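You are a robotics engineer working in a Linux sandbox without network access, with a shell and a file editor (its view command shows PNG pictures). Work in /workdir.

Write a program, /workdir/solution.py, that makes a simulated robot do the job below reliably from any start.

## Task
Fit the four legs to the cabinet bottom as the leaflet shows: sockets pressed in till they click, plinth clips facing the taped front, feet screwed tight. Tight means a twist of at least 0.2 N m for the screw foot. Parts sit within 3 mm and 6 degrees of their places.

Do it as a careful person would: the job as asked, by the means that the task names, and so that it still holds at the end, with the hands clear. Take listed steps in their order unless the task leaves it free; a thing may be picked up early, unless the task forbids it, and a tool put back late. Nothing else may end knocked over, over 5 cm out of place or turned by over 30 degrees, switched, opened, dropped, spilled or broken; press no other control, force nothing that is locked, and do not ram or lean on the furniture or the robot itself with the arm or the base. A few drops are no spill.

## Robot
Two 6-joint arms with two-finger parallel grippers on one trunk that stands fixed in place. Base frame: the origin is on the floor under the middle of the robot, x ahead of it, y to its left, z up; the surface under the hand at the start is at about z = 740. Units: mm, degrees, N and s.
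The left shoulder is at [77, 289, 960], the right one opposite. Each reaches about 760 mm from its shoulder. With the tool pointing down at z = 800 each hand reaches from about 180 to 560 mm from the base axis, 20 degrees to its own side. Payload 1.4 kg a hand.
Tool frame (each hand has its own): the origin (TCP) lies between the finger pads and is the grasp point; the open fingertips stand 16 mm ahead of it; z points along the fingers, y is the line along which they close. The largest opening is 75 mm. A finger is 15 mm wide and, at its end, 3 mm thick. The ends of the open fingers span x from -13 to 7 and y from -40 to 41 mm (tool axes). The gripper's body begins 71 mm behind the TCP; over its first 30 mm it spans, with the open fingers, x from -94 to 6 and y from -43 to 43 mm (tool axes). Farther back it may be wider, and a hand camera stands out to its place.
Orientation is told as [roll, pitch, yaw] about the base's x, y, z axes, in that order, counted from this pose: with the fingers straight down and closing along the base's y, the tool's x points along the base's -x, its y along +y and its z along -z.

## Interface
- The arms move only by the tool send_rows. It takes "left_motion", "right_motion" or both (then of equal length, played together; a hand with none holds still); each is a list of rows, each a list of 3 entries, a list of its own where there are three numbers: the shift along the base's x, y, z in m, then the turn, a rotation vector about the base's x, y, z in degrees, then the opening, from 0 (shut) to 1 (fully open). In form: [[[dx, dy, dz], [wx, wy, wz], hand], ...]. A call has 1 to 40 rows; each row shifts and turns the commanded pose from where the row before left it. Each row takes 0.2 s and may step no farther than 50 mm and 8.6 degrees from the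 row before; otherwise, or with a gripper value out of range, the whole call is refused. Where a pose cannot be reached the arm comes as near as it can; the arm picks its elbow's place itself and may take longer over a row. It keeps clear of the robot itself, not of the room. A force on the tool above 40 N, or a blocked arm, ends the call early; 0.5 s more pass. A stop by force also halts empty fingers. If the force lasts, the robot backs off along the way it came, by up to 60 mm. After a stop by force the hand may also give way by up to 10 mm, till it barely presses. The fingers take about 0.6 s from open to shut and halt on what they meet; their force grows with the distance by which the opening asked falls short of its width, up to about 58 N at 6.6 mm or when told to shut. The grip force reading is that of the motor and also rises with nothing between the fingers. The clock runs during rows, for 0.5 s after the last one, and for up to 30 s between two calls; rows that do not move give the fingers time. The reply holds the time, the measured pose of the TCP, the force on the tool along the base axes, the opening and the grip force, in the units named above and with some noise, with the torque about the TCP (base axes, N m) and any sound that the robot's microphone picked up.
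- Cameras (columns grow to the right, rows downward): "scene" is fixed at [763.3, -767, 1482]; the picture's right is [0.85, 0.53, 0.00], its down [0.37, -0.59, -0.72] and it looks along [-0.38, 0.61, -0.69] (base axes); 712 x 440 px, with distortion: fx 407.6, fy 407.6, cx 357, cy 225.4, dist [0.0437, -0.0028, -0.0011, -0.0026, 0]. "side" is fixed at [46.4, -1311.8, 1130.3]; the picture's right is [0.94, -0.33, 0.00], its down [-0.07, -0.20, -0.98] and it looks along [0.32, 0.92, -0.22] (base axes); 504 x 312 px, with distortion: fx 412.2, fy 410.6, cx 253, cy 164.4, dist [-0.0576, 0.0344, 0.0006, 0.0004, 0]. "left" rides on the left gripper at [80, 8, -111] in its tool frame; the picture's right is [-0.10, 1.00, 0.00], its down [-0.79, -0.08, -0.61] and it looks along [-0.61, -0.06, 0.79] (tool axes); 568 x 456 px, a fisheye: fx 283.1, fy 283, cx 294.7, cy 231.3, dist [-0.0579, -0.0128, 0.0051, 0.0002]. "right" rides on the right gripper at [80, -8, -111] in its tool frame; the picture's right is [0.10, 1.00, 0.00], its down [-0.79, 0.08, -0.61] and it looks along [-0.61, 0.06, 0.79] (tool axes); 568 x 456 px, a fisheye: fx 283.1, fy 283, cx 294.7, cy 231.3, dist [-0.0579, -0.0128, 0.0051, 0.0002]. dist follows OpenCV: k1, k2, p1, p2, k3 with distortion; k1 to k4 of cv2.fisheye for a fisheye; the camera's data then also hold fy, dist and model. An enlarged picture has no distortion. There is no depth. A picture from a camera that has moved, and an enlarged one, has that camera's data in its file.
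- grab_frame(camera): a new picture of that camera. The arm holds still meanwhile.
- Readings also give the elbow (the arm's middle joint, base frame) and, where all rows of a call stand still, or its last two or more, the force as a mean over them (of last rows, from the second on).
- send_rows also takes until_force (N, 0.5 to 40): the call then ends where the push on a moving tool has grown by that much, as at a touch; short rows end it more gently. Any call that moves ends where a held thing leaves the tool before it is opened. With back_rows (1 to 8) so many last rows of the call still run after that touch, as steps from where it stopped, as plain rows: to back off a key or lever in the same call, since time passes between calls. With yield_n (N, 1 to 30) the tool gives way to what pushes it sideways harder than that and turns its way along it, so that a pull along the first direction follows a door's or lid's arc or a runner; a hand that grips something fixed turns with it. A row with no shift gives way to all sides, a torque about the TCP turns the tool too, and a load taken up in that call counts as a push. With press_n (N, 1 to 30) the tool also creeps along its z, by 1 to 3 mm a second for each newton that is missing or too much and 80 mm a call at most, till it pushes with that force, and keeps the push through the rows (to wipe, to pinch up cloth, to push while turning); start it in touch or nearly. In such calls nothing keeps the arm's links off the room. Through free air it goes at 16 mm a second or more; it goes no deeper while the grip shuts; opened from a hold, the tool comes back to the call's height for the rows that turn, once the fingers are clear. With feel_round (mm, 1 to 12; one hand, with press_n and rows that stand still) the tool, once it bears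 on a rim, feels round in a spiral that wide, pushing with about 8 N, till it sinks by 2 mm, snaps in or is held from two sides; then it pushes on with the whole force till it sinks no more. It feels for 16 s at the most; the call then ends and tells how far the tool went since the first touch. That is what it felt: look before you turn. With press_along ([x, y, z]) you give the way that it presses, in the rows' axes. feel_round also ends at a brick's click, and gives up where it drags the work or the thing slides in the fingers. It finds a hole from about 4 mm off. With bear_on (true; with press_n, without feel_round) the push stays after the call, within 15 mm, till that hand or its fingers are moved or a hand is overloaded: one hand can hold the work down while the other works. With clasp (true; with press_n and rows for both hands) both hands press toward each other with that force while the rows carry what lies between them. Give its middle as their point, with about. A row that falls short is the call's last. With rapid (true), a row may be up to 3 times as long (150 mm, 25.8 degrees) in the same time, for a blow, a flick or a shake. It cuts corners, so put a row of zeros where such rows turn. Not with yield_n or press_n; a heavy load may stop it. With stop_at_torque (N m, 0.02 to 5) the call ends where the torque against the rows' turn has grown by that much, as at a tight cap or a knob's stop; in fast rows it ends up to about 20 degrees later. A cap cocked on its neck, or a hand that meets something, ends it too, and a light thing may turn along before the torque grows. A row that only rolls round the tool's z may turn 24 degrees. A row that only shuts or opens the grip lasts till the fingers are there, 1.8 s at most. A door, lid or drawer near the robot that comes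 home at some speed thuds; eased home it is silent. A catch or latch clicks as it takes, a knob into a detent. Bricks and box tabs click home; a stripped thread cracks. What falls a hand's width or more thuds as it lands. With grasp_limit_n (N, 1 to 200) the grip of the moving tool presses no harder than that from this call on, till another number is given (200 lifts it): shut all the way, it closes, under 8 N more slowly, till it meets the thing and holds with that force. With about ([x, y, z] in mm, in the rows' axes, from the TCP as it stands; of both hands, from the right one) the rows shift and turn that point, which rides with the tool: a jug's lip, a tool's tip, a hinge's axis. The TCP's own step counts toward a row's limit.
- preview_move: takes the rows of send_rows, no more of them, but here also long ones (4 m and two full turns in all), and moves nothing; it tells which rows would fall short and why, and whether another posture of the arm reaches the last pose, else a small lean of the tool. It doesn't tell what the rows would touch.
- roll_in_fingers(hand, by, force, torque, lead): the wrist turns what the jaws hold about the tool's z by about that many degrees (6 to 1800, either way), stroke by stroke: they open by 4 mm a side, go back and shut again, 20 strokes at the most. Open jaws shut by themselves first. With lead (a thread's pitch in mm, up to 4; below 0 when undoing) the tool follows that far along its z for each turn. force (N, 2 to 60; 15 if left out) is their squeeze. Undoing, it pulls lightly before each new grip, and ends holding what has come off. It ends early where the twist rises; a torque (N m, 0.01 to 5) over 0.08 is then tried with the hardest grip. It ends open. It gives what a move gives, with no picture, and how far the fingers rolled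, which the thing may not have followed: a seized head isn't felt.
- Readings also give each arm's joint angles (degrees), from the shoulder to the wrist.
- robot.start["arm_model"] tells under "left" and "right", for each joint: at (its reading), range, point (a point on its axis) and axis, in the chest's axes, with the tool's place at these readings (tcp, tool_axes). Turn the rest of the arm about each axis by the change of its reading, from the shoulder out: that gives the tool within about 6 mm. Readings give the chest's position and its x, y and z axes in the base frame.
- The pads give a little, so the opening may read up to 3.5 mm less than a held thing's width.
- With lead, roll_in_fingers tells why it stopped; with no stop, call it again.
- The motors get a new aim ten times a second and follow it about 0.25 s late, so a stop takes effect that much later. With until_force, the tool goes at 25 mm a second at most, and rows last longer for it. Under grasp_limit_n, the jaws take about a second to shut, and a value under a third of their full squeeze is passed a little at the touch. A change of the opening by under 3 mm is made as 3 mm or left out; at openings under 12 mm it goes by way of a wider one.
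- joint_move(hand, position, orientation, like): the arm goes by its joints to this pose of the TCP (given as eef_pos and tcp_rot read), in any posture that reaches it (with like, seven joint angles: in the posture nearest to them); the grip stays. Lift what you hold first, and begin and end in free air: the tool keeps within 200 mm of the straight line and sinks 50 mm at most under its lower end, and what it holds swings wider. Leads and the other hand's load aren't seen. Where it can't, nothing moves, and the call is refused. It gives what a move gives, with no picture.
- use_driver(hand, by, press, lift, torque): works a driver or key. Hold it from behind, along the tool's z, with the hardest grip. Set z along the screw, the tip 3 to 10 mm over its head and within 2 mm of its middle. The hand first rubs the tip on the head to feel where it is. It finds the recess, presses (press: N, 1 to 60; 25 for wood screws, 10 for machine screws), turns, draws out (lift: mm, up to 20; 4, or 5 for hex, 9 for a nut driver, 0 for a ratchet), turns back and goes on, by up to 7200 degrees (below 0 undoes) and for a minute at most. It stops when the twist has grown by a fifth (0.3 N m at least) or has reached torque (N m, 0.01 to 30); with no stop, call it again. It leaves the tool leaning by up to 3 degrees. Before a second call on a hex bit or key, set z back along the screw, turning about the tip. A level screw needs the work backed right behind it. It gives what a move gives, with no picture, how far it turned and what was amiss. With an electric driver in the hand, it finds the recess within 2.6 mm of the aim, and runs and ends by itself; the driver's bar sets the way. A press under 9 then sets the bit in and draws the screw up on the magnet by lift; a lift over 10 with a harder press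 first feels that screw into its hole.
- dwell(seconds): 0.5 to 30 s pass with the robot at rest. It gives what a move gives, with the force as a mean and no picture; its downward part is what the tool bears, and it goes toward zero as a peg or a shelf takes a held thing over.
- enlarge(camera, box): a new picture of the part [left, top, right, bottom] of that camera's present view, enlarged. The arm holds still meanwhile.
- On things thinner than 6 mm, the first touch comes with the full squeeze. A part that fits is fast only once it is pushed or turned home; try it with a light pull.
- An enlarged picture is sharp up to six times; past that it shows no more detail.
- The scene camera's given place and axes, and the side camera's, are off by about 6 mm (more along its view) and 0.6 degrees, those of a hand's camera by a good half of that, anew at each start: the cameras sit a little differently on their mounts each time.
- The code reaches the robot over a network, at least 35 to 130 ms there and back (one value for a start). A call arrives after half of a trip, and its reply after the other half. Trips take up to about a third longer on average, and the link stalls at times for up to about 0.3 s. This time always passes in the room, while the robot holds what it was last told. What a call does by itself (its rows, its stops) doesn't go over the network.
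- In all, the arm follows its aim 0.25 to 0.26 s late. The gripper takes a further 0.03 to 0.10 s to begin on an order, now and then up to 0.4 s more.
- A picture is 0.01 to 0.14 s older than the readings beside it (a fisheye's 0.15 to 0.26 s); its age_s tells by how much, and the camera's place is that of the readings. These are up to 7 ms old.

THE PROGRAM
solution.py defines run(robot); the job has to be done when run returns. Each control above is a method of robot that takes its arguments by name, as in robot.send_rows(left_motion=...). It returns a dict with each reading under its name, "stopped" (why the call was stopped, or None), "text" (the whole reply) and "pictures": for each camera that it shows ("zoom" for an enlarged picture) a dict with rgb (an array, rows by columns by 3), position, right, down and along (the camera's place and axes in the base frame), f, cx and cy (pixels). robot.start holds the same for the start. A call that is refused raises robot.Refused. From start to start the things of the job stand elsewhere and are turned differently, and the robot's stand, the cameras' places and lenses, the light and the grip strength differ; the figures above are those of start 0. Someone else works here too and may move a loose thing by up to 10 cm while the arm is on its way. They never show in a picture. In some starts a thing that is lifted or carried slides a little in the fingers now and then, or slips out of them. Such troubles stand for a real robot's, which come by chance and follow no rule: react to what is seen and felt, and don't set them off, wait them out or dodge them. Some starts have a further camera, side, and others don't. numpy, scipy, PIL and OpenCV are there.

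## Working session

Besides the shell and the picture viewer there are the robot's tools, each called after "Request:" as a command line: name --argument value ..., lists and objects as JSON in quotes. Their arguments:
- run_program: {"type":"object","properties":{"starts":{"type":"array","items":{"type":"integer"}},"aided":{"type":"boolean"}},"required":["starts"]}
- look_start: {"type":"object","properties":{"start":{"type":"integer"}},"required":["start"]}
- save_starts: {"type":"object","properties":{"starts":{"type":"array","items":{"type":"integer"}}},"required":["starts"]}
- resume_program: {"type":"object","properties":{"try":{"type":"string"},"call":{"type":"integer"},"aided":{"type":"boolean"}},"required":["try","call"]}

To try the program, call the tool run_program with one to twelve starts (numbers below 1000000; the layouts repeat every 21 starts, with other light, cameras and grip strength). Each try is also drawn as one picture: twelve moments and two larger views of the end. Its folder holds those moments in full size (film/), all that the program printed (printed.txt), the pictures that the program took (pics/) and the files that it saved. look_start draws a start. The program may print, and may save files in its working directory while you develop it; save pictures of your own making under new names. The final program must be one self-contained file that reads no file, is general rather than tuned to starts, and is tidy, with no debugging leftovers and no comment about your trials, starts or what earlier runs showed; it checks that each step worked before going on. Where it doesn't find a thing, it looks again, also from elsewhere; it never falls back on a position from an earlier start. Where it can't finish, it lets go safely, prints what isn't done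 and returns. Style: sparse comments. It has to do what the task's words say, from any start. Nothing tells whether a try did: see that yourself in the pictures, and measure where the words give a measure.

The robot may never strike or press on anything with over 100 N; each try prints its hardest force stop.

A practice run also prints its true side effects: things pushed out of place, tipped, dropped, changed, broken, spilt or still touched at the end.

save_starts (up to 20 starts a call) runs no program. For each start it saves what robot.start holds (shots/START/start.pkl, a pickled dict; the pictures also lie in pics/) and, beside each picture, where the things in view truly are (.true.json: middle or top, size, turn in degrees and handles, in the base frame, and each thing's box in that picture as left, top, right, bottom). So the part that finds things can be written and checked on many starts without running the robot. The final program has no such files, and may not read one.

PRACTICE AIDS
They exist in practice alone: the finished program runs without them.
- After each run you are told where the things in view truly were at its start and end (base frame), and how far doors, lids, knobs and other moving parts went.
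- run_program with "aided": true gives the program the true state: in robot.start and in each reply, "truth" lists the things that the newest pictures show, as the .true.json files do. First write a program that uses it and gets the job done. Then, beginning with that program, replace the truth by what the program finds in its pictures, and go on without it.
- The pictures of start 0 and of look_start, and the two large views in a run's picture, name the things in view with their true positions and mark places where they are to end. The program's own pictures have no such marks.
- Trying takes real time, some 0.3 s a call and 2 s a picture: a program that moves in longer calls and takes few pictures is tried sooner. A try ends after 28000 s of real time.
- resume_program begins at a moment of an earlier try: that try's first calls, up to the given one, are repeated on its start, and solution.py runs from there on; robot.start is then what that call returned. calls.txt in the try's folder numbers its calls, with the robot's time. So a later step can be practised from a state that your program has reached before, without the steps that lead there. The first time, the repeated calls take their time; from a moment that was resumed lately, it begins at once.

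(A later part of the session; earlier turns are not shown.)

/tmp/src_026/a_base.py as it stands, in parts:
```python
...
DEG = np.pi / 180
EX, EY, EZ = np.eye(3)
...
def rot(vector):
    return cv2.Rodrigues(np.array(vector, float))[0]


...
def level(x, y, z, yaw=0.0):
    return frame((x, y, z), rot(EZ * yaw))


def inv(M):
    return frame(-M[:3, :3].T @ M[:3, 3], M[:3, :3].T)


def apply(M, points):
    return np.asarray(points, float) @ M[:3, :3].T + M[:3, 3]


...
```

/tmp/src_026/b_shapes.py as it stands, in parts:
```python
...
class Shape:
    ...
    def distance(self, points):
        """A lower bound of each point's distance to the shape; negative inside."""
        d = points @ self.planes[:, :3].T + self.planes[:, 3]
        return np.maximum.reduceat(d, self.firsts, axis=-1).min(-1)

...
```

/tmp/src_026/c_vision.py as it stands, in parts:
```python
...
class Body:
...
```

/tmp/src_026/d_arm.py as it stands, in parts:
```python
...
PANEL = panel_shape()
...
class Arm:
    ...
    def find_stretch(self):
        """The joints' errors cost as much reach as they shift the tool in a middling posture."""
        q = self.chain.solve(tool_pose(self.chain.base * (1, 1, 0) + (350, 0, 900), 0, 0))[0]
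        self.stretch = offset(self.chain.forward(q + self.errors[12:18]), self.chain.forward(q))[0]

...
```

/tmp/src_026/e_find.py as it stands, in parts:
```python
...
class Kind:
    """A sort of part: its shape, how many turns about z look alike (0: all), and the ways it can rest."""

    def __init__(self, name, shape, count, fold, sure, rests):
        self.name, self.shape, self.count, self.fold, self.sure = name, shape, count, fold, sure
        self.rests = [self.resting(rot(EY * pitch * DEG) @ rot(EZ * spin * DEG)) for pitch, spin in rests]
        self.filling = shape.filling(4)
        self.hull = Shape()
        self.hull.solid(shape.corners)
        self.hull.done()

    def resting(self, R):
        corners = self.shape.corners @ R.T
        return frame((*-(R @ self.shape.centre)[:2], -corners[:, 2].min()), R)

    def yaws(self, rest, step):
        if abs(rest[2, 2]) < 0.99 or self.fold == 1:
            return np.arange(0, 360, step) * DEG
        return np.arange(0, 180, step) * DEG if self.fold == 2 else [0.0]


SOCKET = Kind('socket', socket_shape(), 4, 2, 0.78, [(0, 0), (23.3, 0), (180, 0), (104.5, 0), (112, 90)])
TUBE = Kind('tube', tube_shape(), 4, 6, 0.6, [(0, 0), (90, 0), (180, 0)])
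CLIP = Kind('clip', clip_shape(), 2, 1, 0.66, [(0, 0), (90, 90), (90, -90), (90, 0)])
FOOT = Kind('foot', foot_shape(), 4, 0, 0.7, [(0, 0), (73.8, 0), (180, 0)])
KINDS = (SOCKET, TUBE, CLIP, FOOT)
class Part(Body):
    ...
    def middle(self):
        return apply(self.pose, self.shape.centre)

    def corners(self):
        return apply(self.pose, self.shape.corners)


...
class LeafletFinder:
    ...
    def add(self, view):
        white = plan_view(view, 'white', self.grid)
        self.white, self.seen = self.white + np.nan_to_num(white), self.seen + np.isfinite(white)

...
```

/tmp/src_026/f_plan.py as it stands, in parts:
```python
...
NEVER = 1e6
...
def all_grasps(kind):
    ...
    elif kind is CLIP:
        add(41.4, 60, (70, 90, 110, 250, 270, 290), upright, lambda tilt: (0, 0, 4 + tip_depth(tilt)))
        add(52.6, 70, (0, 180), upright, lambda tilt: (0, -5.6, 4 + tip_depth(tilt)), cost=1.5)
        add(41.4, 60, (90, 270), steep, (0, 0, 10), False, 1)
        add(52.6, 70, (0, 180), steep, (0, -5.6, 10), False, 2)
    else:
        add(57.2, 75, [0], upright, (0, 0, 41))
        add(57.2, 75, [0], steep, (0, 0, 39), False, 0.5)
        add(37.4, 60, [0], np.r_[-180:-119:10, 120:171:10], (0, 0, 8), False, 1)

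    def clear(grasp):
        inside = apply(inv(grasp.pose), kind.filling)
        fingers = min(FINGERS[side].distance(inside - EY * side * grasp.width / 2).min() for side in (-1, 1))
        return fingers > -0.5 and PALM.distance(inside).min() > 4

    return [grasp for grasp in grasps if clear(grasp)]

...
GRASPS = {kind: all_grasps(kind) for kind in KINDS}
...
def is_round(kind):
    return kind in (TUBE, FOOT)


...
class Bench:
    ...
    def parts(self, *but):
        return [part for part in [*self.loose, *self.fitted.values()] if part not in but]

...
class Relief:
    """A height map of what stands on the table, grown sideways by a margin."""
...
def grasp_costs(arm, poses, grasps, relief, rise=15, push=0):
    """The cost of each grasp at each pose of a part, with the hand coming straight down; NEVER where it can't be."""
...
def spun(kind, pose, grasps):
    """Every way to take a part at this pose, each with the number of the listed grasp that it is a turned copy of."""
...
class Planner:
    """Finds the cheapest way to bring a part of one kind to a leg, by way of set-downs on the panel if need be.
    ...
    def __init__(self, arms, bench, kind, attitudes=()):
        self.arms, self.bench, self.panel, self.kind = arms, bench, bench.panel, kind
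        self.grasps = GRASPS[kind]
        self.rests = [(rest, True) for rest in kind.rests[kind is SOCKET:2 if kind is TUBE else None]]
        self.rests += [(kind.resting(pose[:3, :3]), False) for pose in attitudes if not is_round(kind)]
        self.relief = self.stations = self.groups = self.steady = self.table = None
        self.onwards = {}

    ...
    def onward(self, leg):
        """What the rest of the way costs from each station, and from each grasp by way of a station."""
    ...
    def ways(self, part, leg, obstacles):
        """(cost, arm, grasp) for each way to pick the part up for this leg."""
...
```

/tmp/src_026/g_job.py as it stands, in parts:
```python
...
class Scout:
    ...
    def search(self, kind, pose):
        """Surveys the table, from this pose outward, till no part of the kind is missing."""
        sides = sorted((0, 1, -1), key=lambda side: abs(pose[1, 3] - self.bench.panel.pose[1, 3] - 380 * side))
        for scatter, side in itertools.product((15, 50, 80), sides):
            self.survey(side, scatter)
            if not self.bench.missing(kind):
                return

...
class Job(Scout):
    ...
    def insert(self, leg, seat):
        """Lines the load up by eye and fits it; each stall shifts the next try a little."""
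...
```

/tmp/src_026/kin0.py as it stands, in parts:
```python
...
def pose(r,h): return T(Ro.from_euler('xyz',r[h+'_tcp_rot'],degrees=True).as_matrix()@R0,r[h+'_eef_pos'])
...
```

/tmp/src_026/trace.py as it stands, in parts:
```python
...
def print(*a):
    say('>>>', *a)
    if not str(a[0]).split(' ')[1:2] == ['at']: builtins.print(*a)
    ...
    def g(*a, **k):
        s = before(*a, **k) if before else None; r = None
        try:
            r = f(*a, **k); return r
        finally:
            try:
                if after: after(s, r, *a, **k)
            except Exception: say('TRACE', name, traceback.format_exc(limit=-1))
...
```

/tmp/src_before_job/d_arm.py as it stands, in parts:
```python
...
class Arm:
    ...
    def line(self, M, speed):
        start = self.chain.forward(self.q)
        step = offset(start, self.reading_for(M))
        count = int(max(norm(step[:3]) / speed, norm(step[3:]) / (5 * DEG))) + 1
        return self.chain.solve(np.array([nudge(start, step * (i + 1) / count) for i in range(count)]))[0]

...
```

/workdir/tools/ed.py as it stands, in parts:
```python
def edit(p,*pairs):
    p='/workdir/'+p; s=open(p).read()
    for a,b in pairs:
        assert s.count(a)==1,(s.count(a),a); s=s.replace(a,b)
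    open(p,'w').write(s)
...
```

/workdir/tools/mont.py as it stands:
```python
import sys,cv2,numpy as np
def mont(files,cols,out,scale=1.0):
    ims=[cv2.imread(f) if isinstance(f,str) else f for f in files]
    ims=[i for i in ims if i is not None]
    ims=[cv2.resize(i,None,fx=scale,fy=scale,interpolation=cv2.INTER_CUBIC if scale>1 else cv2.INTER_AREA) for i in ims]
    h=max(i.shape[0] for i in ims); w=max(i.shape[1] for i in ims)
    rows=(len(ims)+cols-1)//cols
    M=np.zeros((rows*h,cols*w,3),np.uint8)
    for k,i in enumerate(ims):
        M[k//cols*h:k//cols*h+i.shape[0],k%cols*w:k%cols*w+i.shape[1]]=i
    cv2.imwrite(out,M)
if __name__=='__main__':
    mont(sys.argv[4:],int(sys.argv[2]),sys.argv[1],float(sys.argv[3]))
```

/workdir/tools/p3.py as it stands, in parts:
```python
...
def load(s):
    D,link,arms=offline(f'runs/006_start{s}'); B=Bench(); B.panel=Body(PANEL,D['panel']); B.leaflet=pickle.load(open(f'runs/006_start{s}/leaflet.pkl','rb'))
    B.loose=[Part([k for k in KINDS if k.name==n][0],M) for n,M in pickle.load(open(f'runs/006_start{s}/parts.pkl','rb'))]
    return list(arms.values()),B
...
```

```bash
cd /workdir && ls runs/026_start67 | grep -E 's04[4-9]' ; python3 tools/mont.py v/m.png 3 0.8 runs/026_start67/s0457_load.jpg runs/026_start67/s0462_fitted.jpg runs/026_start67/s0464_panel.jpg runs/026_start67/s0466_fitted.jpg runs/026_start67/s0468_fitted.jpg runs/026_start67/s0470_fitted.jpg; python3 - <<'E'
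import pickle
log=pickle.load(open('/workdir/runs/026_start67/log.pkl','rb'))
for c,n,k,r in log:
    if 456<=c<=462 and 'right_eef_pos' in r: print(c,n,len(k.get('right_motion',[])),r['t'],r['right_eef_pos'],r['right_tcp_rot'],r['right_ft_force'],r['right_ft_torque'],r['right_gripper_width'],r.get('heard'))
E
grep -n "seat\|sink\|== \|release\|fitted\|panel" runs/026_start67/dev.txt | sed -n 1,200p | cut -c1-170
```

```text
s0449_fitted.jpg
s0451_loose.jpg
s0457_load.jpg
s0462_fitted.jpg
s0464_panel.jpg
s0466_fitted.jpg
s0468_fitted.jpg
s0470_fitted.jpg
456 send_rows 18 1050.4 [344.1, 47.0, 922.2] [1.6, -7.9, 55.7] [-0.8, -1.8, -0.9] [0.01, 0.03, -0.01] 56.1 None
458 send_rows 4 1052.2 [339.7, 51.9, 908.1] [2.1, -8.5, 57.2] [2.6, 2.6, 0.3] [-0.05, -0.01, -0.01] 56.1 None
459 send_rows 5 1053.8 [340.3, 51.4, 903.1] [1.8, -9.3, 57.1] [-4.6, -5.0, 0.8] [0.04, -0.01, -0.01] 55.9 None
460 send_rows 8 1056.0 [337.8, 47.9, 903.0] [0.3, -7.9, 17.2] [2.6, 3.1, 3.9] [0.15, 0.01, 0.08] 56.1 None
461 send_rows 11 1059.0 [338.8, 46.0, 951.8] [0.4, -8.1, 17.1] [-3.7, -3.8, -2.6] [0.02, -0.01, 0.03] 75.0 None
5:  73  143 panel [ 1.1 -0.1  0.   0.   0.   0. ] 0.95
6:  73  143 == socket (92, 104) real 396
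14:  81  156  seat [-1.2  1.9  0.7  0.   0.  -0. ] 0.96 [-1.2  1.9  0.6 -0.1  0.  -0. ]
15:  88  166  sink True [-0.4  0.7 15.1  0.2 -0.1  0. ] -> [-1.8  0.7  2.2 -0.2 -0.2 -0.2] calls 2 F[ 1.1 -0.5  8.5] T0.01 w37.1
18:  89  169  release (88.9 102.3 -0.4 y179.7 l0.8) F[-8.9  4.3  1.4] T0.09 w37.1
19:  91  172  fitted True [-2.1  1.7  1.9  0.1 -0.2  0.1] 0.84 
20:  91  172 == socket (-92, 104) real 473
28:  98  187  seat [-2.3  1.8  0.5  0.   0.   0.1] 0.95 [-2.2  1.8  0.   0.2 -0.1  0.1]
29: 102  199  sink False [ 0.2 -0.1 13.8  0.1  0.1 -0.3] -> [ 12.7 -21.9   8.2  -3.3  -3.1  -0.3] calls 3 F[ 2.7 -2.7  8.5] T0.05 w37.1
33: 105  202  seat [-2.6  1.2  0.3  0.   0.   0. ] 0.95 [-2.5  1.2 -0.2  0.2 -0.1  0. ]
34: 112  212  sink True [ 0.9 -0.1 14.1 -0.3 -0.3 -0.4] -> [-0.6  1.1  4.   0.5  0.1  0.1] calls 2 F[-2.7  2.2  6.8] T-0.07 w37.1
37: 113  215  release (-95.3 102.8 0.3 y-179.9 l1.0) F[ 2.7 -1.6  1.8] T-0.04 w37.1
38: 115  218  fitted True [-1.6  2.4  2.2  0.9  0.1  0.2] 0.93 
39: 115  218 == socket (92, -104) real 603
47: 123  234  seat [-1.7  1.2  0.5  0.   0.  -0. ] 0.90 [-1.6  1.2  0.6  0.1  0.  -0. ]
48: 127  240  sink True [ 0.4  0.1 15.3 -0.3 -0.3 -0. ] -> [-1.5  1.   3.7  0.1  0.3 -0. ] calls 2 F[-2.4  1.8  7.3] T0.05 w37.1
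51: 128  243  release (90.3 -106.5 -0.0 y-179.9 l0.2) F[-1.9  1.9  1.5] T-0.01 w37.1
52: 130  246  fitted True [-1.5  1.1  1.4 -0.2 -0.2  0.2] 0.91 
53: 130  246 == socket (-92, -104) real 684
61: 138  263  seat [-2.8  0.7 -0.9  0.   0.  -0.1] 0.84 [-3.   0.5 -0.9 -0.1  0.1 -0.1]
62: 143  276  sink True [ 0.6 -0.3 13.5  0.1  0.2 -0.1] -> [ 0.1  2.   6.1  0.6 -0.1  0.7] calls 3 F[ 1.2 -0.6  7.7] T-0.18 w37.1
65: 144  279  release (-95.3 -105.2 0.8 y0.6 l1.2) F[-3.8  2.   4.4] T-0.17 w37.1
66: 146  282  fitted True [-2.4  0.2  2.2  0.8 -0.4  0.1] 0.90 
67: 146  282 == tube (92, 104) real 782
75: 156  303  seat [-1.8  1.1  1.2  0.   0.   0.1] 0.95 [-1.7  1.2  1.2  0.2 -0.1  0.1]
76: 162  311  sink True [-0.3 -0.6 26.5  0.1 -0.2 -0.5] -> [-1.4  0.3 11.2  0.   0.4  0.4] calls 1 F[0.3 0.3 0.6] T-0.03 w30.6
77: 164  314  release (90.7 100.1 2.7 y-179.7 l0.6) F[-8.  -2.1  7. ] T0.01 w30.4
78: 166  317  fitted True [-2.4  2.1  1.4 -0.  -0.2 -0.1] 0.90 
79: 166  317 == tube (-92, 104) real 867
87: 177  342  seat [-2.3  0.4  0.9  0.   0.   0.1] 0.95 [-2.4  0.6  0.9  0.4  0.1  0.1]
88: 182  349  sink True [ 0.  -0.  27.2 -0.4 -0.3  0.1] -> [-0.1  1.4 12.   0.1  0.2 -0. ] calls 1 F[-1.3  1.1  0.1] T0.03 w30.4
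89: 184  352  release (-96.3 101.2 2.4 y120.1 l1.2) F[ 1.  -0.1  7.1] T0.05 w30.4
90: 186  355  fitted True [-2.1  1.9  1.3  0.3  0.1  0.5] 0.85 
91: 186  355 == tube (92, -104) real 960
99: 195  373  seat [-1.4  1.8  0.4  0.   0.   0.2] 0.91 [-1.4  1.9  0.4  0.1 -0.1  0.2]
100: 197  376  sink True [ 0.4 -0.  28.   0.   0.1  0.2] -> [-0.2 -0.5 11.1  0.   0.1  0.1] calls 1 F[0.4 0.2 1. ] T0.05 w30.6
101: 199  379  release (90.8 -105.6 4.1 y120.1 l0.2) F[ 2.2  0.4 11. ] T0.02 w30.6
102: 201  382  fitted True [-1.6  1.4  1.1 -0.  -0.2  0.2] 0.91 
103: 201  382 == tube (-92, -104) real 1033
111: 209  396  seat [-2.   0.5  1.4  0.   0.   0.1] 0.95 [-1.8  1.   1.4  0.9 -0.4  0.1]
112: 215  405  sink True [ 0.  -1.1 26.9  0.   0.2 -0.2] -> [ 0.4 -0.8 13.3 -0.1 -0.  -0.3] calls 1 F[-4.3 -5.4  1.3] T-0.03 w30.6
113: 217  408  release (-92.7 -107.5 4.4 y-179.4 l0.8) F[-3.8 -5.8  6.3] T-0.04 w30.6
114: 219  411  fitted True [-2.2  0.4  2.  -0.1 -0.8  3.5] 0.90 
115: 219  411 == clip (92, -104) real 1110
123: 229  431  seat [-2.3  1.2  0.7  0.   0.   0. ] 0.91 [-2.3  1.3  0.7  0.1 -0.   0.1]
124: 231  434  sink True [ 0.8  0.2 77.7 -0.   0.1  0.2] -> [-1.3  0.8 61.3  0.3 -0.3 -0.4] calls 1 F[-0.1  0.4  0.2] T0.00 w41.0
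125: 232  437  sink True [-1.3  0.8 61.3  0.3 -0.3 -0.4] -> [ 0.   0.3 46.6 -0.1 -0.6 -0.3] calls 1 F[ 0.4 -0.2  0.9] T0.01 w41.0
126: 234  441  release (89.6 -106.5 26.9 y-0.2 l0.5) F[ 1.6 -3.6  6.2] T-0.01 w41.0
127: 236  444  fitted True [-1.1  0.4  0.7  0.1 -1.6  0. ] 0.92 
128: 236  444 == clip (-92, -104) real 1190
136: 245  460  seat [-1.6  1.2  1.1  0.   0.   0. ] 0.80 [-3.4  1.6  1.2  0.2  1.1  0.3]
137: 248  465  sink True [ 0.3  0.4 76.1 -0.2  0.2 -0.4] -> [-0.9  1.7 58.7  0.  -0.1  0.6] calls 1 F[ 0.3  0.6 -1. ] T-0.03 w41.0
138: 249  467  sink True [-0.9  1.7 58.7  0.  -0.1  0.6] -> [ 0.1  1.  40.5 -0.1 -0.2  0.2] calls 1 F[ 0.  -0.2  1.1] T0.05 w41.0
139: 251  471  release (-93.8 -104.7 27.8 y0.1 l0.5) F[-0.9  0.6  4.9] T-0.01 w41.0
140: 253  474  fitted True [-0.7  1.6  0.9  0.2 -1.4  0.5] 0.92 
141: 253  474 == foot (92, 104) real 1273
149: 264  494  seat [-2.7  2.8  1.   0.   0.   0. ] 0.88 [-2.7  2.6  1.  -0.1  0.  -0.4]
150: 270  502  sink True [ 0.4 -0.6 22.3 -0.2  0.1 -0.2] -> [-1.1 -0.2 16.2  0.  -0.2  0.2] calls 1 F[2.9 1.3 4.3] T-0.05 w56.4
151: 271  504  release (88.6 100.2 98.2 y95.8 l0.5) F[-0.4 -0.8  4.4] T0.03 w56.4
152: 273  507  fitted True [-3.2  2.2 17.4 -0.3  0.2 -1.2] 0.88 
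154: 275  511  fitted True [-3.1  1.5 16.8 -0.7 -0.  -1.2] 0.94 
212: 322  664  release None F[-1.  -2.   5.4] T0.72 w55.1
214: 324  668  fitted True [-4.1  2.1  1.5 -0.7  0.2  4.1] 0.88 
215: 324  668 == foot (-92, 104) real 1960
223: 333  688  seat [-3.9  0.   0.6  0.   0.   0. ] 0.85 [-4.4  0.6  0.6  0.3  0.3 -0.9]
224: 338  695  sink True [ 0.4  0.7 22.  -0.2 -0.3 -0. ] -> [-0.7  1.4 15.9  0.2 -0.1  0.3] calls 1 F[ 0.6 -0.5  4.1] T-0.06 w55.1
225: 339  697  release (-92.9 99.3 96.8 y80.4 l0.1) F[-5.8 -5.6  1.9] T0.06 w55.1
226: 341  700  fitted True [-4.2  0.8 16.7 -0.2  0.2 -0.8] 0.88 
228: 344  709  fitted True [-3.4  0.4 17.2 -0.3  0.4  5. ] 0.90 
280: 387  864  release None F[-2.8 -1.9  3.6] T0.88 w54.9
282: 389  868  fitted True [-2.8  2.2  1.7  0.   0.2 -4.5] 0.75 
283: 389  868 == foot (92, -104) real 2620
291: 398  885  seat [-4.5  1.8  0.3  0.   0.   0. ] 0.82 [-4.6  1.7  0.3 -0.   0.1  0. ]
292: 400  888  sink True [-0.2  0.3 23.2  0.1  0.   0.1] -> [ 0.2  0.1 15.7  0.1 -0.1 -0.2] calls 1 F[1.4 1.  5.7] T0.01 w56.4
293: 401  890  release (90.1 -107.5 97.9 y125.0 l0.2) F[-2.  -1.3  3.9] T0.05 w56.4
294: 403  893  fitted True [-3.5  1.1 16.3  0.2  0.2 -2. ] 0.89 
296: 405  898  fitted True [-4.6  0.7 16.  -0.  -0.2 -5.2] 0.82 
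345: 447 1032  release None F[ 0.6 -0.2  5.7] T0.61 w55.8
347: 449 1036  fitted True [-4.4  1.2  0.9 -0.1  0.2 -4.6] 0.86 
348: 449 1036 == foot (-92, -104) real 3190
356: 457 1050  seat [-3.4  3.1  2.1  0.   0.   0. ] 0.74 [-3.5  0.5  2.2 -1.6  0.1  0.2]
357: 459 1054  sink True [-0.3 -0.1 21.4 -0.   0.2  0.1] -> [ 0.7 -0.  16.6  0.5 -0.5  0. ] calls 1 F[-4.6 -5.   0.8] T-0.01 w55.9
358: 460 1056  release (-92.2 -107.6 100.3 y35.1 l0.5) F[2.6 3.1 3.9] T0.08 w56.1
359: 462 1059  fitted False [ 0.   0.  16.6  0.   0.   0. ] 0.07 
360: 464 1063 panel [-2.8  0.8  0.   0.   0.  -0.2] 0.79
361: 466 1066  fitted False [ 0.  -0.  16.6  0.   0.  -0. ] 0.13 
362: 468 1072  fitted False [ 0.  -0.  16.6  0.   0.  -0. ] 0.22 
363: 470 1076  fitted False [ 0.  -0.  16.6  0.   0.  -0. ] 0.11 
377: 554 1255 >>> Giving up: the foot at (-92, -104) could not be fitted.
```

View /workdir/v/m.png

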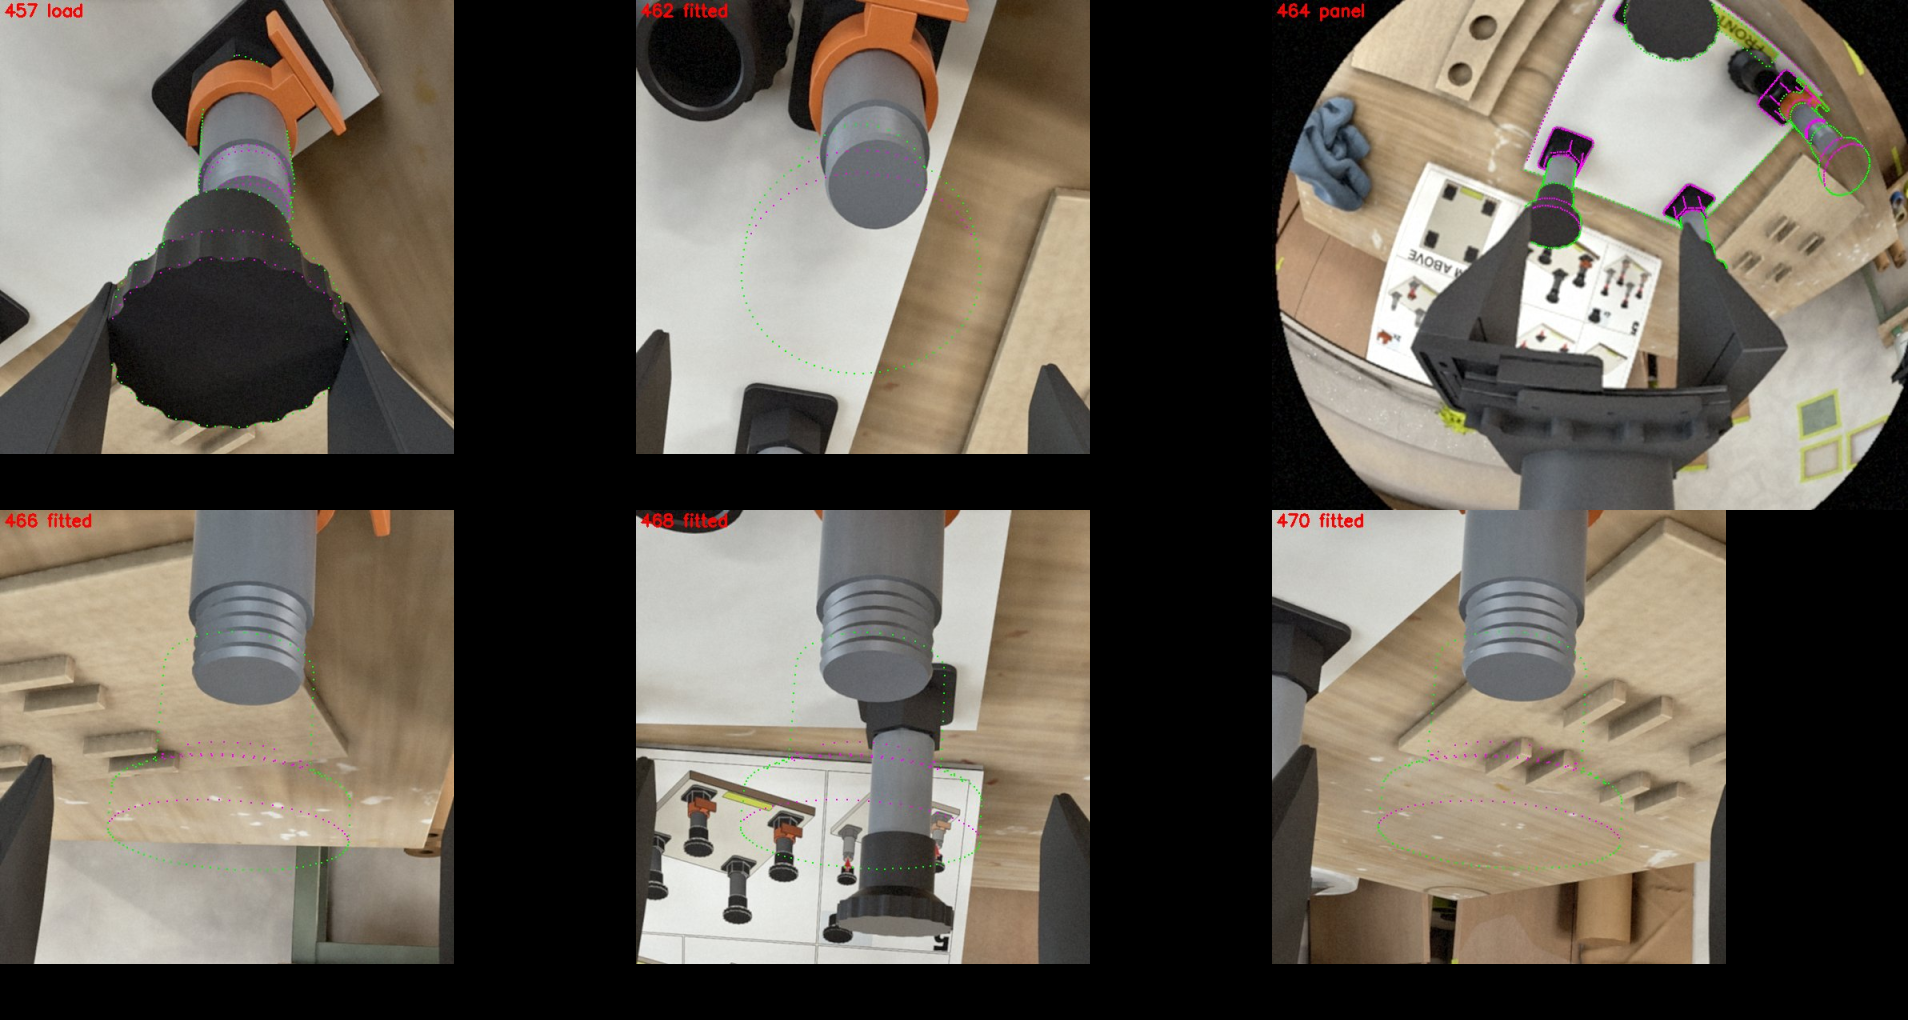

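```bash
cd /workdir && cat tools/dev.py | cut -c1-220; cat > /tmp/st.py <<'E'
import re,glob,sys,numpy as np
rows=[]
for d in sorted(glob.glob('runs/02[2-9]_start*')+glob.glob('runs/03*_start*')):
    try: L=open(d+'/dev.txt').read().split('\n')
    except: continue
    kind=None;yaw=None
    num=lambda s:[float(x) for x in re.findall(r'-?\d+\.?\d*',s)]
    for i,l in enumerate(L):
        if 'calibrated' in l and 'y' in l:
            m=re.search(r'y(-?[\d.]+)',l); yaw=float(m[1])*np.pi/180
        if '== ' in l: kind=l.split('== ')[1].split()[0]; leg=num(l.split('(')[1].split(')')[0])
        if kind=='foot' and ' sink ' in l:
            seat=[x for x in L[:i] if ' seat ' in x][-1]
            s=num(seat.split('seat')[1]); k=num(l.split('sink')[1])
            nxt=L[i+1]
            if 'release (' not in nxt or len(s)<13: print(d,l,nxt); continue
            r=num(nxt.split('release')[1])
            c,sn=np.cos(yaw),np.sin(yaw); v=np.array(r[:2])-leg; b=np.array([c*v[0]-sn*v[1],sn*v[0]+c*v[1]])-s[:2]
            f=[x for x in L[i+1:] if ' fitted ' in x][0]; ff=num(f.split('fitted')[1])
            rows.append((d[5:],l.split()[0],k[8],k[12],k[15],r[2]-82-s[2],np.hypot(*k[6:8]),np.hypot(*b),np.hypot(*(b-k[6:8])),np.hypot(s[10],s[11]),'True' in f,ff[2],np.hypot(ff[0]-s[0],ff[1]-s[1]),np.hypot(ff[3],ff[4])))
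print(len(rows))
A=np.array([r[2:] for r in rows],float)
np.set_printoptions(precision=1,suppress=True,linewidth=200)
print('h_sink calls Fz h_twist lat_sink lat_twist moved seatlean ok hseen latseen leanseen')
for p in (0,2,10,50,90,98,100): print(p,np.percentile(A,p,axis=0))
for r in rows:
    if r[5]>16.1 or r[7]>2.6 or not r[10] or r[13]>2 or r[3]>1: print(r[0],r[1],np.array(r[2:],float))
E
python3 /tmp/st.py
```

```text
import sys,glob,json,pickle,time
sys.path.insert(0,'/workdir/tools')
from mont import mont
for _f in sorted(glob.glob('/workdir/src/[a-z]_*.py')): exec(compile(open(_f).read(),_f,'exec'))
np.set_printoptions(precision=2,suppress=True,linewidth=200)
def loadpic(f):
    p=json.load(open(f[:-4]+'.json')); p['rgb']=cv2.imread(f)[:,:,::-1].copy(); return p
def overlay(view,bodies,others=(),scale=1,gamma=0.7,crop=None):
    im=(255*(view.raw[:,:,::-1]/255.)**gamma).astype(np.uint8)
    im=cv2.resize(im,None,fx=scale,fy=scale,interpolation=cv2.INTER_CUBIC); alluv=[]
    for b in bodies:
        e=Edges(view,b,[o for o in list(bodies)+list(others) if o not in view.riders],1)
        if e.count:
            alluv.append(e.uv)
            for u,o in zip(e.uv,e.outer):
                x,y=np.rint((u+.5)*scale-.5).astype(int); im[max(y,0):y+2,max(x,0):x+2]=(0,255,0) if o else (255,0,255)
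    if crop and alluv:
        u=np.vstack(alluv)*scale; c=(u.min(0)+u.max(0))/2; r=max((u.max(0)-u.min(0)).max()*.6,30)
        im=cv2.warpAffine(im,np.array([[crop/2/r,0,crop/2-c[0]*crop/2/r],[0,crop/2/r,crop/2-c[1]*crop/2/r]]),(crop,crop),flags=cv2.INTER_LINEAR)
    return im
def truth(s):
    th={}
    for f in glob.glob(f'/workdir/shots/{s%21}/pics/*.true.json'):
        for t in json.load(open(f))['things']: th[(t['name'],tuple(t['centre']))]=t
    return list(th.values())
class Fake:
    def __init__(self,start): self.start=start
def offline(run):
    D=pickle.load(open(run+'/log.pkl','rb')); D.update(pickle.load(open(run+'/cal.pkl','rb'))); link=Link(Fake(D['start'])); arms={h:Arm(link,h) for h in HANDS}
    for h,a in arms.items():
        for k,v in D['arms'][h].items(): setattr(a,k,v)
    return D,link,arms
def thick(t,arm,w=75):
    p=dict(rgb=t['raw'],f=t['focal'][0],fy=t['focal'][1],cx=t['centre'][0],cy=t['centre'][1],model=t['model'],dist=t['dist'])
    back=inv(arm.camera)
    v=View(p,t['pose'],arm.gain,[Body(FINGERS[s],back@frame((0,s*w/2,0))) for s in(-1,1)]+[Body(PALM,back)]); v.reading,v.play=t['reading'],t['play']; return v
def truepanel(s):
    t=[t for t in truth(s) if 'panel' in t['name']][0]; return level(*t['centre'][:2],758,t['turn']*DEG if 'turn' in t else t['yaw']*DEG)
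def views(d):
    out={}
    with open(d+'/views.pkl','rb') as f:
        try:
            while True: v=pickle.load(f); out[v['call']]=v
        except EOFError: return out
KN={k.name:k for k in KINDS}
def unpack(v):
    """(view, bench, load)"""
    f,c,m,d=v['cam']; back=inv(v['camera']); load=v['load'] and Part(KN[v['load'][0]],v['load'][1])
    V=View(dict(rgb=cv2.imdecode(v['png'],1),f=f[0],fy=f[1],cx=c[0],cy=c[1],model=m,dist=d),v['pose'],v['gain'],[Body(FINGERS[s],back@frame((0,s*v['width']/2,0))) for s in(-1,1)]+[Body(PALM,back)]+([load] if load else []
    b=v['bench']; B=Bench(); B.panel=Body(PANEL,b['panel']); B.leaflet=b['leaflet']; B.loose=[Part(KN[k],M) for k,M in b['loose']]
    for k,l,M,h in b['fitted']: p=B.fitted[KN[k],l]=Part(KN[k],M); p.home=h
    return V,B,load
def show(d): return np.round(np.r_[d[:3], d[3:] / DEG], 1)
144
h_sink calls Fz h_twist lat_sink lat_twist moved seatlean ok hseen latseen leanseen
0 [14.   1.  -0.3 11.9  0.   0.1  0.   0.   0.  15.   0.   0. ]
2 [14.8  1.   0.8 13.1  0.1  0.3  0.1  0.   1.  15.8  0.2  0. ]
10 [15.3  1.   1.9 13.7  0.3  0.5  0.4  0.1  1.  16.1  0.3  0.1]
50 [15.8  1.   3.7 14.7  0.7  1.2  0.9  0.2  1.  16.8  0.8  0.4]
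90 [16.2  1.   5.5 15.6  1.4  2.1  1.9  0.7  1.  17.4  1.5  0.8]
98 [16.5  1.   7.2 16.   2.8  2.6  3.7  1.2  1.  17.7  2.1  1.1]
100 [16.7  3.   8.7 16.2  3.8  3.5  4.7  1.6  1.  19.9  4.6  1.6]
022_start21 357 [15.3  1.   3.  13.1  1.   3.5  2.7  0.4  1.  16.5  2.5  0.1]
022_start23 325 [15.3  3.   5.6 14.9  3.3  2.4  0.9  0.4  1.  15.9  1.4  0.6]
025_start47 348 [16.2  2.   4.4 16.2  1.3  2.1  0.8  0.2  1.  16.6  1.5  0.4]
026_start53 445 [15.4  1.   2.2 14.1  0.1  2.8  2.7  0.2  1.  17.2  0.4  0.3]
026_start67 459 [16.6  1.   0.8 16.2  0.7  3.5  3.6  1.6  0.  16.6  4.6  0. ]
```

```bash
cd /workdir && grep -l "slipped" runs/*/dev.txt runs/*/printed.txt 2>/dev/null; grep -h "slipped" runs/*/dev.txt | head; ls runs/026_start67/*.pkl; cat > /tmp/b1.py <<'E'
exec(open('/workdir/tools/dev.py').read())
OUT='/tmp'
def load(path):
    D=pickle.load(open(path,'rb')); K={k.name:k for k in KINDS}; B=D['bench']
    class F: start=D['start']
    job=Job(F)
    for a in job.arms:
        for k,v in D['arms'][a.name].items(): setattr(a,k,v)
        a.find_stretch()
    job.bench.panel,job.bench.leaflet,job.bench.loose=Body(PANEL,B['panel']),B['leaflet'],[Part(K[k],M) for k,M in B['loose']]
    for k,l,M,h in B['fitted']: p=job.bench.fitted[K[k],l]=Part(K[k],M); p.home=h
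    return job
if __name__=='__main__':
    job=load('runs/026_start67/state0555.pkl'); B=job.bench
    print(B.panel.pose, B.loose)
    part=Part(FOOT,level(345,-22,758)@FOOT.rests[2]); B.loose.append(part); leg=(-92,-104)
    P=Planner(job.arms,B,FOOT); rest,by=P.onward(leg)
    up=P.stations[:,2,2]
    for n,m in (('up',up>.99),('lying',abs(up)<.9),('inverted',up<-.99)): print(n,m.sum(),(rest[m]<NEVER).sum(),rest[m].min(), np.unique(apply(inv(B.panel.pose),P.stations[m&(rest<NEVER)][:,:3,3])[:,:2].round(-1),axis=0)[:12].tolist())
    copies=spun(FOOT,part.pose,P.grasps); relief=Relief(B,B.parts(part),ground=(*part.middle()[:2],758))
    for arm in job.arms:
        c=grasp_costs(arm,part.pose[None],[g for _,g in copies],relief)[0]
        ok=sorted({i for x,(i,g) in zip(c,copies) if x<NEVER})
        print(arm.name,[(round(np.arctan2(-P.grasps[i].pose[2,0],-P.grasps[i].pose[2,2])/DEG),P.grasps[i].width,int(min(by[arm][i],999))) for i in ok])
        print([(round(np.arctan2(-g.pose[2,0],-g.pose[2,2])/DEG),int(g.width),int(min(by[arm][i],999))) for i,g in enumerate(P.grasps)])
E
python3 /tmp/b1.py
```

```text
runs/018_start34/dev.txt
 510 1216 >>> foot at (92, -104): it slipped out of the fingers.
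runs/026_start67/log.pkl
runs/026_start67/state0073.pkl
runs/026_start67/state0091.pkl
runs/026_start67/state0115.pkl
runs/026_start67/state0130.pkl
runs/026_start67/state0146.pkl
runs/026_start67/state0166.pkl
runs/026_start67/state0186.pkl
runs/026_start67/state0201.pkl
runs/026_start67/state0219.pkl
runs/026_start67/state0236.pkl
runs/026_start67/state0253.pkl
runs/026_start67/state0324.pkl
runs/026_start67/state0389.pkl
runs/026_start67/state0449.pkl
runs/026_start67/state0555.pkl
runs/026_start67/views.pkl
[[  0.17   0.99   0.   453.35]
 [ -0.99   0.17   0.   -39.37]
 [  0.     0.     1.   758.  ]
 [  0.     0.     0.     1.  ]] []
up 168 144 11.745554864406586 [[-90.0, 0.0], [-50.0, 0.0], [0.0, 0.0], [0.0, 50.0], [40.0, 0.0], [90.0, 0.0]]
lying 336 222 15.882614374160767 [[-110.0, -10.0], [-110.0, 0.0], [-110.0, 10.0], [-100.0, -20.0], [-100.0, -10.0], [-100.0, 10.0], [-100.0, 20.0], [-90.0, 20.0], [-80.0, -10.0], [-80.0, 10.0], [-80.0, 20.0], [-70.0, -10.0]]
inverted 168 0 1000010.0 []
left [(-170, 37.4, 999), (-160, 37.4, 999)]
[(-50, 57, 15), (-45, 57, 14), (-40, 57, 13), (-35, 57, 13), (-30, 57, 13), (-25, 57, 13), (-20, 57, 13), (-15, 57, 12), (-10, 57, 12), (-5, 57, 12), (0, 57, 12), (5, 57, 12), (10, 57, 12), (15, 57, 12), (20, 57, 12), (25, 57, 12), (30, 57, 12), (35, 57, 12), (40, 57, 13), (45, 57, 13), (50, 57, 13), (55, 57, 13), (60, 57, 14), (-140, 57, 999), (-135, 57, 999), (-130, 57, 999), (-125, 57, 999), (-120, 57, 999), (-115, 57, 20), (-110, 57, 20), (-105, 57, 20), (-100, 57, 19), (-95, 57, 18), (-90, 57, 18), (-85, 57, 17), (-80, 57, 17), (-75, 57, 17), (-70, 57, 17), (-65, 57, 17), (-60, 57, 17), (60, 57, 15), (65, 57, 18), (70, 57, 18), (75, 57, 18), (80, 57, 17), (85, 57, 17), (90, 57, 17), (95, 57, 17), (100, 57, 17), (105, 57, 17), (110, 57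, 18), (115, 57, 18), (120, 57, 18), (125, 57, 18), (130, 57, 18), (135, 57, 999), (140, 57, 999), (-180, 37, 999), (-170, 37, 999), (-160, 37, 999), (-150, 37, 999), (-140, 37, 999), (-130, 37, 999), (-120, 37, 999), (120, 37, 19), (130, 37, 999), (140, 37, 999), (150, 37, 999), (160, 37, 999), (170, 37, 999)]
right [(-170, 37.4, 999), (-140, 37.4, 999), (-130, 37.4, 999), (-120, 37.4, 999)]
[(-50, 57, 14), (-45, 57, 13), (-40, 57, 13), (-35, 57, 13), (-30, 57, 13), (-25, 57, 13), (-20, 57, 13), (-15, 57, 13), (-10, 57, 13), (-5, 57, 12), (0, 57, 12), (5, 57, 13), (10, 57, 12), (15, 57, 12), (20, 57, 12), (25, 57, 12), (30, 57, 12), (35, 57, 13), (40, 57, 13), (45, 57, 13), (50, 57, 13), (55, 57, 13), (60, 57, 14), (-140, 57, 999), (-135, 57, 999), (-130, 57, 999), (-125, 57, 999), (-120, 57, 999), (-115, 57, 18), (-110, 57, 18), (-105, 57, 18), (-100, 57, 17), (-95, 57, 17), (-90, 57, 17), (-85, 57, 17), (-80, 57, 17), (-75, 57, 17), (-70, 57, 17), (-65, 57, 17), (-60, 57, 17), (60, 57, 14), (65, 57, 17), (70, 57, 17), (75, 57, 17), (80, 57, 17), (85, 57, 17), (90, 57, 17), (95, 57, 17), (100, 57, 18), (105, 57, 18), (110, 57, 18), (115, 57, 18), (120, 57, 18), (125, 57, 18), (130, 57, 19), (135, 57, 999), (140, 57, 999), (-180, 37, 999), (-170, 37, 999), (-160, 37, 999), (-150, 37, 999), (-140, 37, 999), (-130, 37, 999), (-120, 37, 999), (120, 37, 19), (130, 37, 999), (140, 37, 999), (150, 37, 999), (160, 37, 999), (170, 37, 999)]
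```

```bash
cd /workdir && cat > /tmp/cov.py <<'E'
import os; os.environ['OMP_NUM_THREADS']=os.environ['OPENBLAS_NUM_THREADS']='1'
__name__='x'; exec(open('/tmp/b1.py').read()); cv2.setNumThreads(1)
import re
kind=KN[sys.argv[1]]; rng=np.random.default_rng(0); tot={}
for d in sys.argv[2:]:
    d='runs/026_start'+d
    marks=re.findall(r'^ *(\d+) +\d+ == %s \((-?\d+), (-?\d+)\)'%kind.name,open(d+'/dev.txt').read(),re.M)
    c,x,y=marks[-1]; leg=(int(x),int(y)); job=load(d+'/state%04d.pkl'%int(c)); B=job.bench
    B.loose=[p for p in B.loose if p.kind is not kind]; line=[]
    for ri,rest in enumerate(kind.rests):
        planners=[Planner(job.arms,B,kind),Planner(job.arms,B,kind,[rest])]; n=ok=0; bad=[]
        while n<30:
            p=rng.uniform((-125,-140),(125,140)); part=Part(kind,B.panel.pose@level(*p,0,rng.uniform(0,7))@rest)
            if any(o.kind.hull.distance(apply(inv(o.pose)@part.pose,kind.filling)).min()<1 for o in B.parts()): continue
            n+=1; good=any(P.ways(part,leg,B.parts()) for P in planners); ok+=good
            if not good: bad.append(tuple(np.rint(p).astype(int).tolist()))
        line.append(ok); tot[ri]=tot.get(ri,0)+ok
        if os.environ.get('V') and 0<len(bad)<30: print('   ',ri,bad)
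    print(d,leg,line,flush=True)
print(kind.name,{k:round(v/30/len(sys.argv[2:]),2) for k,v in tot.items()})
E
(timeout 550 python3 /tmp/cov.py foot 67 77 80 44 > /tmp/c1.txt; timeout 300 python3 /tmp/cov.py tube 67 77 80 44 >> /tmp/c1.txt) 2>&1 & (timeout 300 python3 /tmp/cov.py clip 67 77 80 44 > /tmp/c2.txt;  timeout 400 python3 /tmp/cov.py socket 67 77 80 44 >> /tmp/c2.txt) 2>&1; wait; cat /tmp/c1.txt /tmp/c2.txt
```

```text
runs/026_start67 (-92, -104) [28, 23, 0]
runs/026_start77 (-92, 104) [30, 21, 0]
runs/026_start80 (92, -104) [30, 19, 0]
runs/026_start44 (92, 104) [27, 24, 0]
foot {0: 0.96, 1: 0.72, 2: 0.0}
runs/026_start67 (-92, -104) [30, 27, 30]
runs/026_start77 (-92, 104) [30, 27, 30]
runs/026_start80 (92, -104) [29, 30, 30]
runs/026_start44 (92, 104) [30, 26, 30]
tube {0: 0.99, 1: 0.92, 2: 1.0}
runs/026_start67 (-92, -104) [30, 27, 23, 27]
runs/026_start77 (-92, -104) [30, 27, 18, 25]
runs/026_start80 (92, -104) [29, 25, 14, 20]
runs/026_start44 (92, -104) [26, 24, 17, 25]
clip {0: 0.96, 1: 0.86, 2: 0.6, 3: 0.81}
runs/026_start67 (-92, -104) [30, 30, 0, 0, 0]
runs/026_start77 (-92, 104) [30, 30, 0, 0, 0]
runs/026_start80 (92, -104) [30, 30, 0, 0, 0]
runs/026_start44 (92, 104) [30, 30, 0, 0, 0]
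socket {0: 1.0, 1: 1.0, 2: 0.0, 3: 0.0, 4: 0.0}
```

```bash
cd /workdir && python3 - <<'E'
import sys; sys.path.insert(0,'tools')
from ed import *
edit('src/e_find.py',
('''    """A sort of part: its shape, how many turns about z look alike (0: all), and the ways it can rest."""

    def __init__(self, name, shape, count, fold, sure, rests):
        self.name, self.shape, self.count, self.fold, self.sure = name, shape, count, fold, sure
        self.rests = [self.resting(rot(EY * pitch * DEG) @ rot(EZ * spin * DEG)) for pitch, spin in rests]
''','''    """A sort of part: its shape, how many turns about z look alike (0: all), and the ways it can rest.

    From one of its slants it sinks into a rest that is nearer to upright.
    """

    def __init__(self, name, shape, count, fold, sure, rests, slants=()):
        self.name, self.shape, self.count, self.fold, self.sure = name, shape, count, fold, sure
        self.rests, self.slants = ([self.resting(rot(EY * pitch * DEG) @ rot(EZ * spin * DEG)) for pitch, spin in each]
                                   for each in (rests, slants))
'''),
("(104.5, 0), (112, 90)])","(104.5, 0), (112, 90)],\n              [(50, 0), (50, 90)])"),
("[(0, 0), (73.8, 0), (180, 0)])","[(0, 0), (73.8, 0), (180, 0)], [(92, 0)])"),
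)
edit('src/f_plan.py',
("        self.rests += [(kind.resting(pose[:3, :3]), False) for pose in attitudes if not is_round(kind)]\n",
 "        if attitudes:\n            slants = kind.slants + [kind.resting(pose[:3, :3]) for pose in attitudes if not is_round(kind)]\n            self.rests += [(slant, False) for slant in slants]\n"),
("        add(37.4, 60, [0], np.r_[-180:-119:10, 120:171:10], (0, 0, 8), False, 1)","        add(37.4, 56, [0], np.r_[-180:-69:10, 70:171:10], (0, 0, 8), False, 1)"),
)
E
(timeout 550 python3 /tmp/cov.py foot 67 77 80 44 > /tmp/c1.txt) 2>&1 & (timeout 400 python3 /tmp/cov.py socket 67 77 80 44 > /tmp/c2.txt) 2>&1; wait; cat /tmp/c1.txt /tmp/c2.txt
```

```text
runs/026_start67 (-92, -104) [28, 25, 29]
runs/026_start77 (-92, 104) [30, 22, 30]
runs/026_start80 (92, -104) [30, 20, 29]
runs/026_start44 (92, 104) [27, 24, 30]
foot {0: 0.96, 1: 0.76, 2: 0.98}
runs/026_start67 (-92, -104) [30, 30, 30, 30, 26]
runs/026_start77 (-92, 104) [30, 30, 30, 30, 28]
runs/026_start80 (92, -104) [30, 30, 28, 25, 28]
runs/026_start44 (92, 104) [30, 30, 30, 26, 30]
socket {0: 1.0, 1: 1.0, 2: 0.98, 3: 0.93, 4: 0.93}
```

```bash
cd /workdir && cat > /tmp/cov2.py <<'E'
import os; os.environ['OMP_NUM_THREADS']=os.environ['OPENBLAS_NUM_THREADS']='1'
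__name__='x'; exec(open('/tmp/b1.py').read()); cv2.setNumThreads(1)
import re
kind=KN[sys.argv[1]]; rng=np.random.default_rng(0); ri=int(sys.argv[2]); ims=[]
for d in sys.argv[3:]:
    d='runs/026_start'+d
    marks=re.findall(r'^ *(\d+) +\d+ == %s \((-?\d+), (-?\d+)\)'%kind.name,open(d+'/dev.txt').read(),re.M)
    c,x,y=marks[-1]; leg=(int(x),int(y)); job=load(d+'/state%04d.pkl'%int(c)); B=job.bench
    B.loose=[p for p in B.loose if p.kind is not kind]; rest=kind.rests[ri]
    im=np.full((600,600,3),255,np.uint8); px=lambda P: np.int32((P[...,:2]-B.panel.pose[:2,3])[...,::-1]*-1.7+300)
    cv2.polylines(im,[cv2.convexHull(px(apply(B.panel.pose,PANEL.corners)))],True,(0,0,0))
    for o in B.parts(): cv2.polylines(im,[cv2.convexHull(px(o.corners()))],True,(90,90,90))
    planners=[Planner(job.arms,B,kind),Planner(job.arms,B,kind,[rest])]; n=0; cnt=[0,0,0]
    while n<60:
        p=rng.uniform((-125,-140),(125,140)); part=Part(kind,B.panel.pose@level(*p,0,rng.uniform(0,7))@rest)
        if any(o.kind.hull.distance(apply(inv(o.pose)@part.pose,kind.filling)).min()<1 for o in B.parts()): continue
        n+=1; good=any(P.ways(part,leg,B.parts()) for P in planners)
        copies=spun(kind,part.pose,GRASPS[kind]); relief=Relief(B,B.parts(),ground=(*part.middle()[:2],758))
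        pick=any((grasp_costs(a,part.pose[None],[g for _,g in copies],relief)<NEVER).any() for a in job.arms)
        cnt[0 if good else 1 if pick else 2]+=1
        if not good: cv2.polylines(im,[cv2.convexHull(px(part.corners()))],True,(255,0,0) if pick else (0,0,255),2)
    print(d,cnt); ims.append(im)
cv2.imwrite('v/cov_%s.png'%kind.name,np.hstack(ims))
E
python3 /tmp/cov2.py foot 1 67 77 80 & python3 /tmp/cov2.py clip 2 67 77 80; wait; python3 tools/mont.py v/m.png 1 1 v/cov_foot.png v/cov_clip.png
```

```text
runs/026_start67 [43, 0, 17]
runs/026_start77 [51, 0, 9]
runs/026_start80 [30, 0, 30]
runs/026_start67 [47, 0, 13]
runs/026_start77 [47, 0, 13]
runs/026_start80 [37, 0, 23]
```

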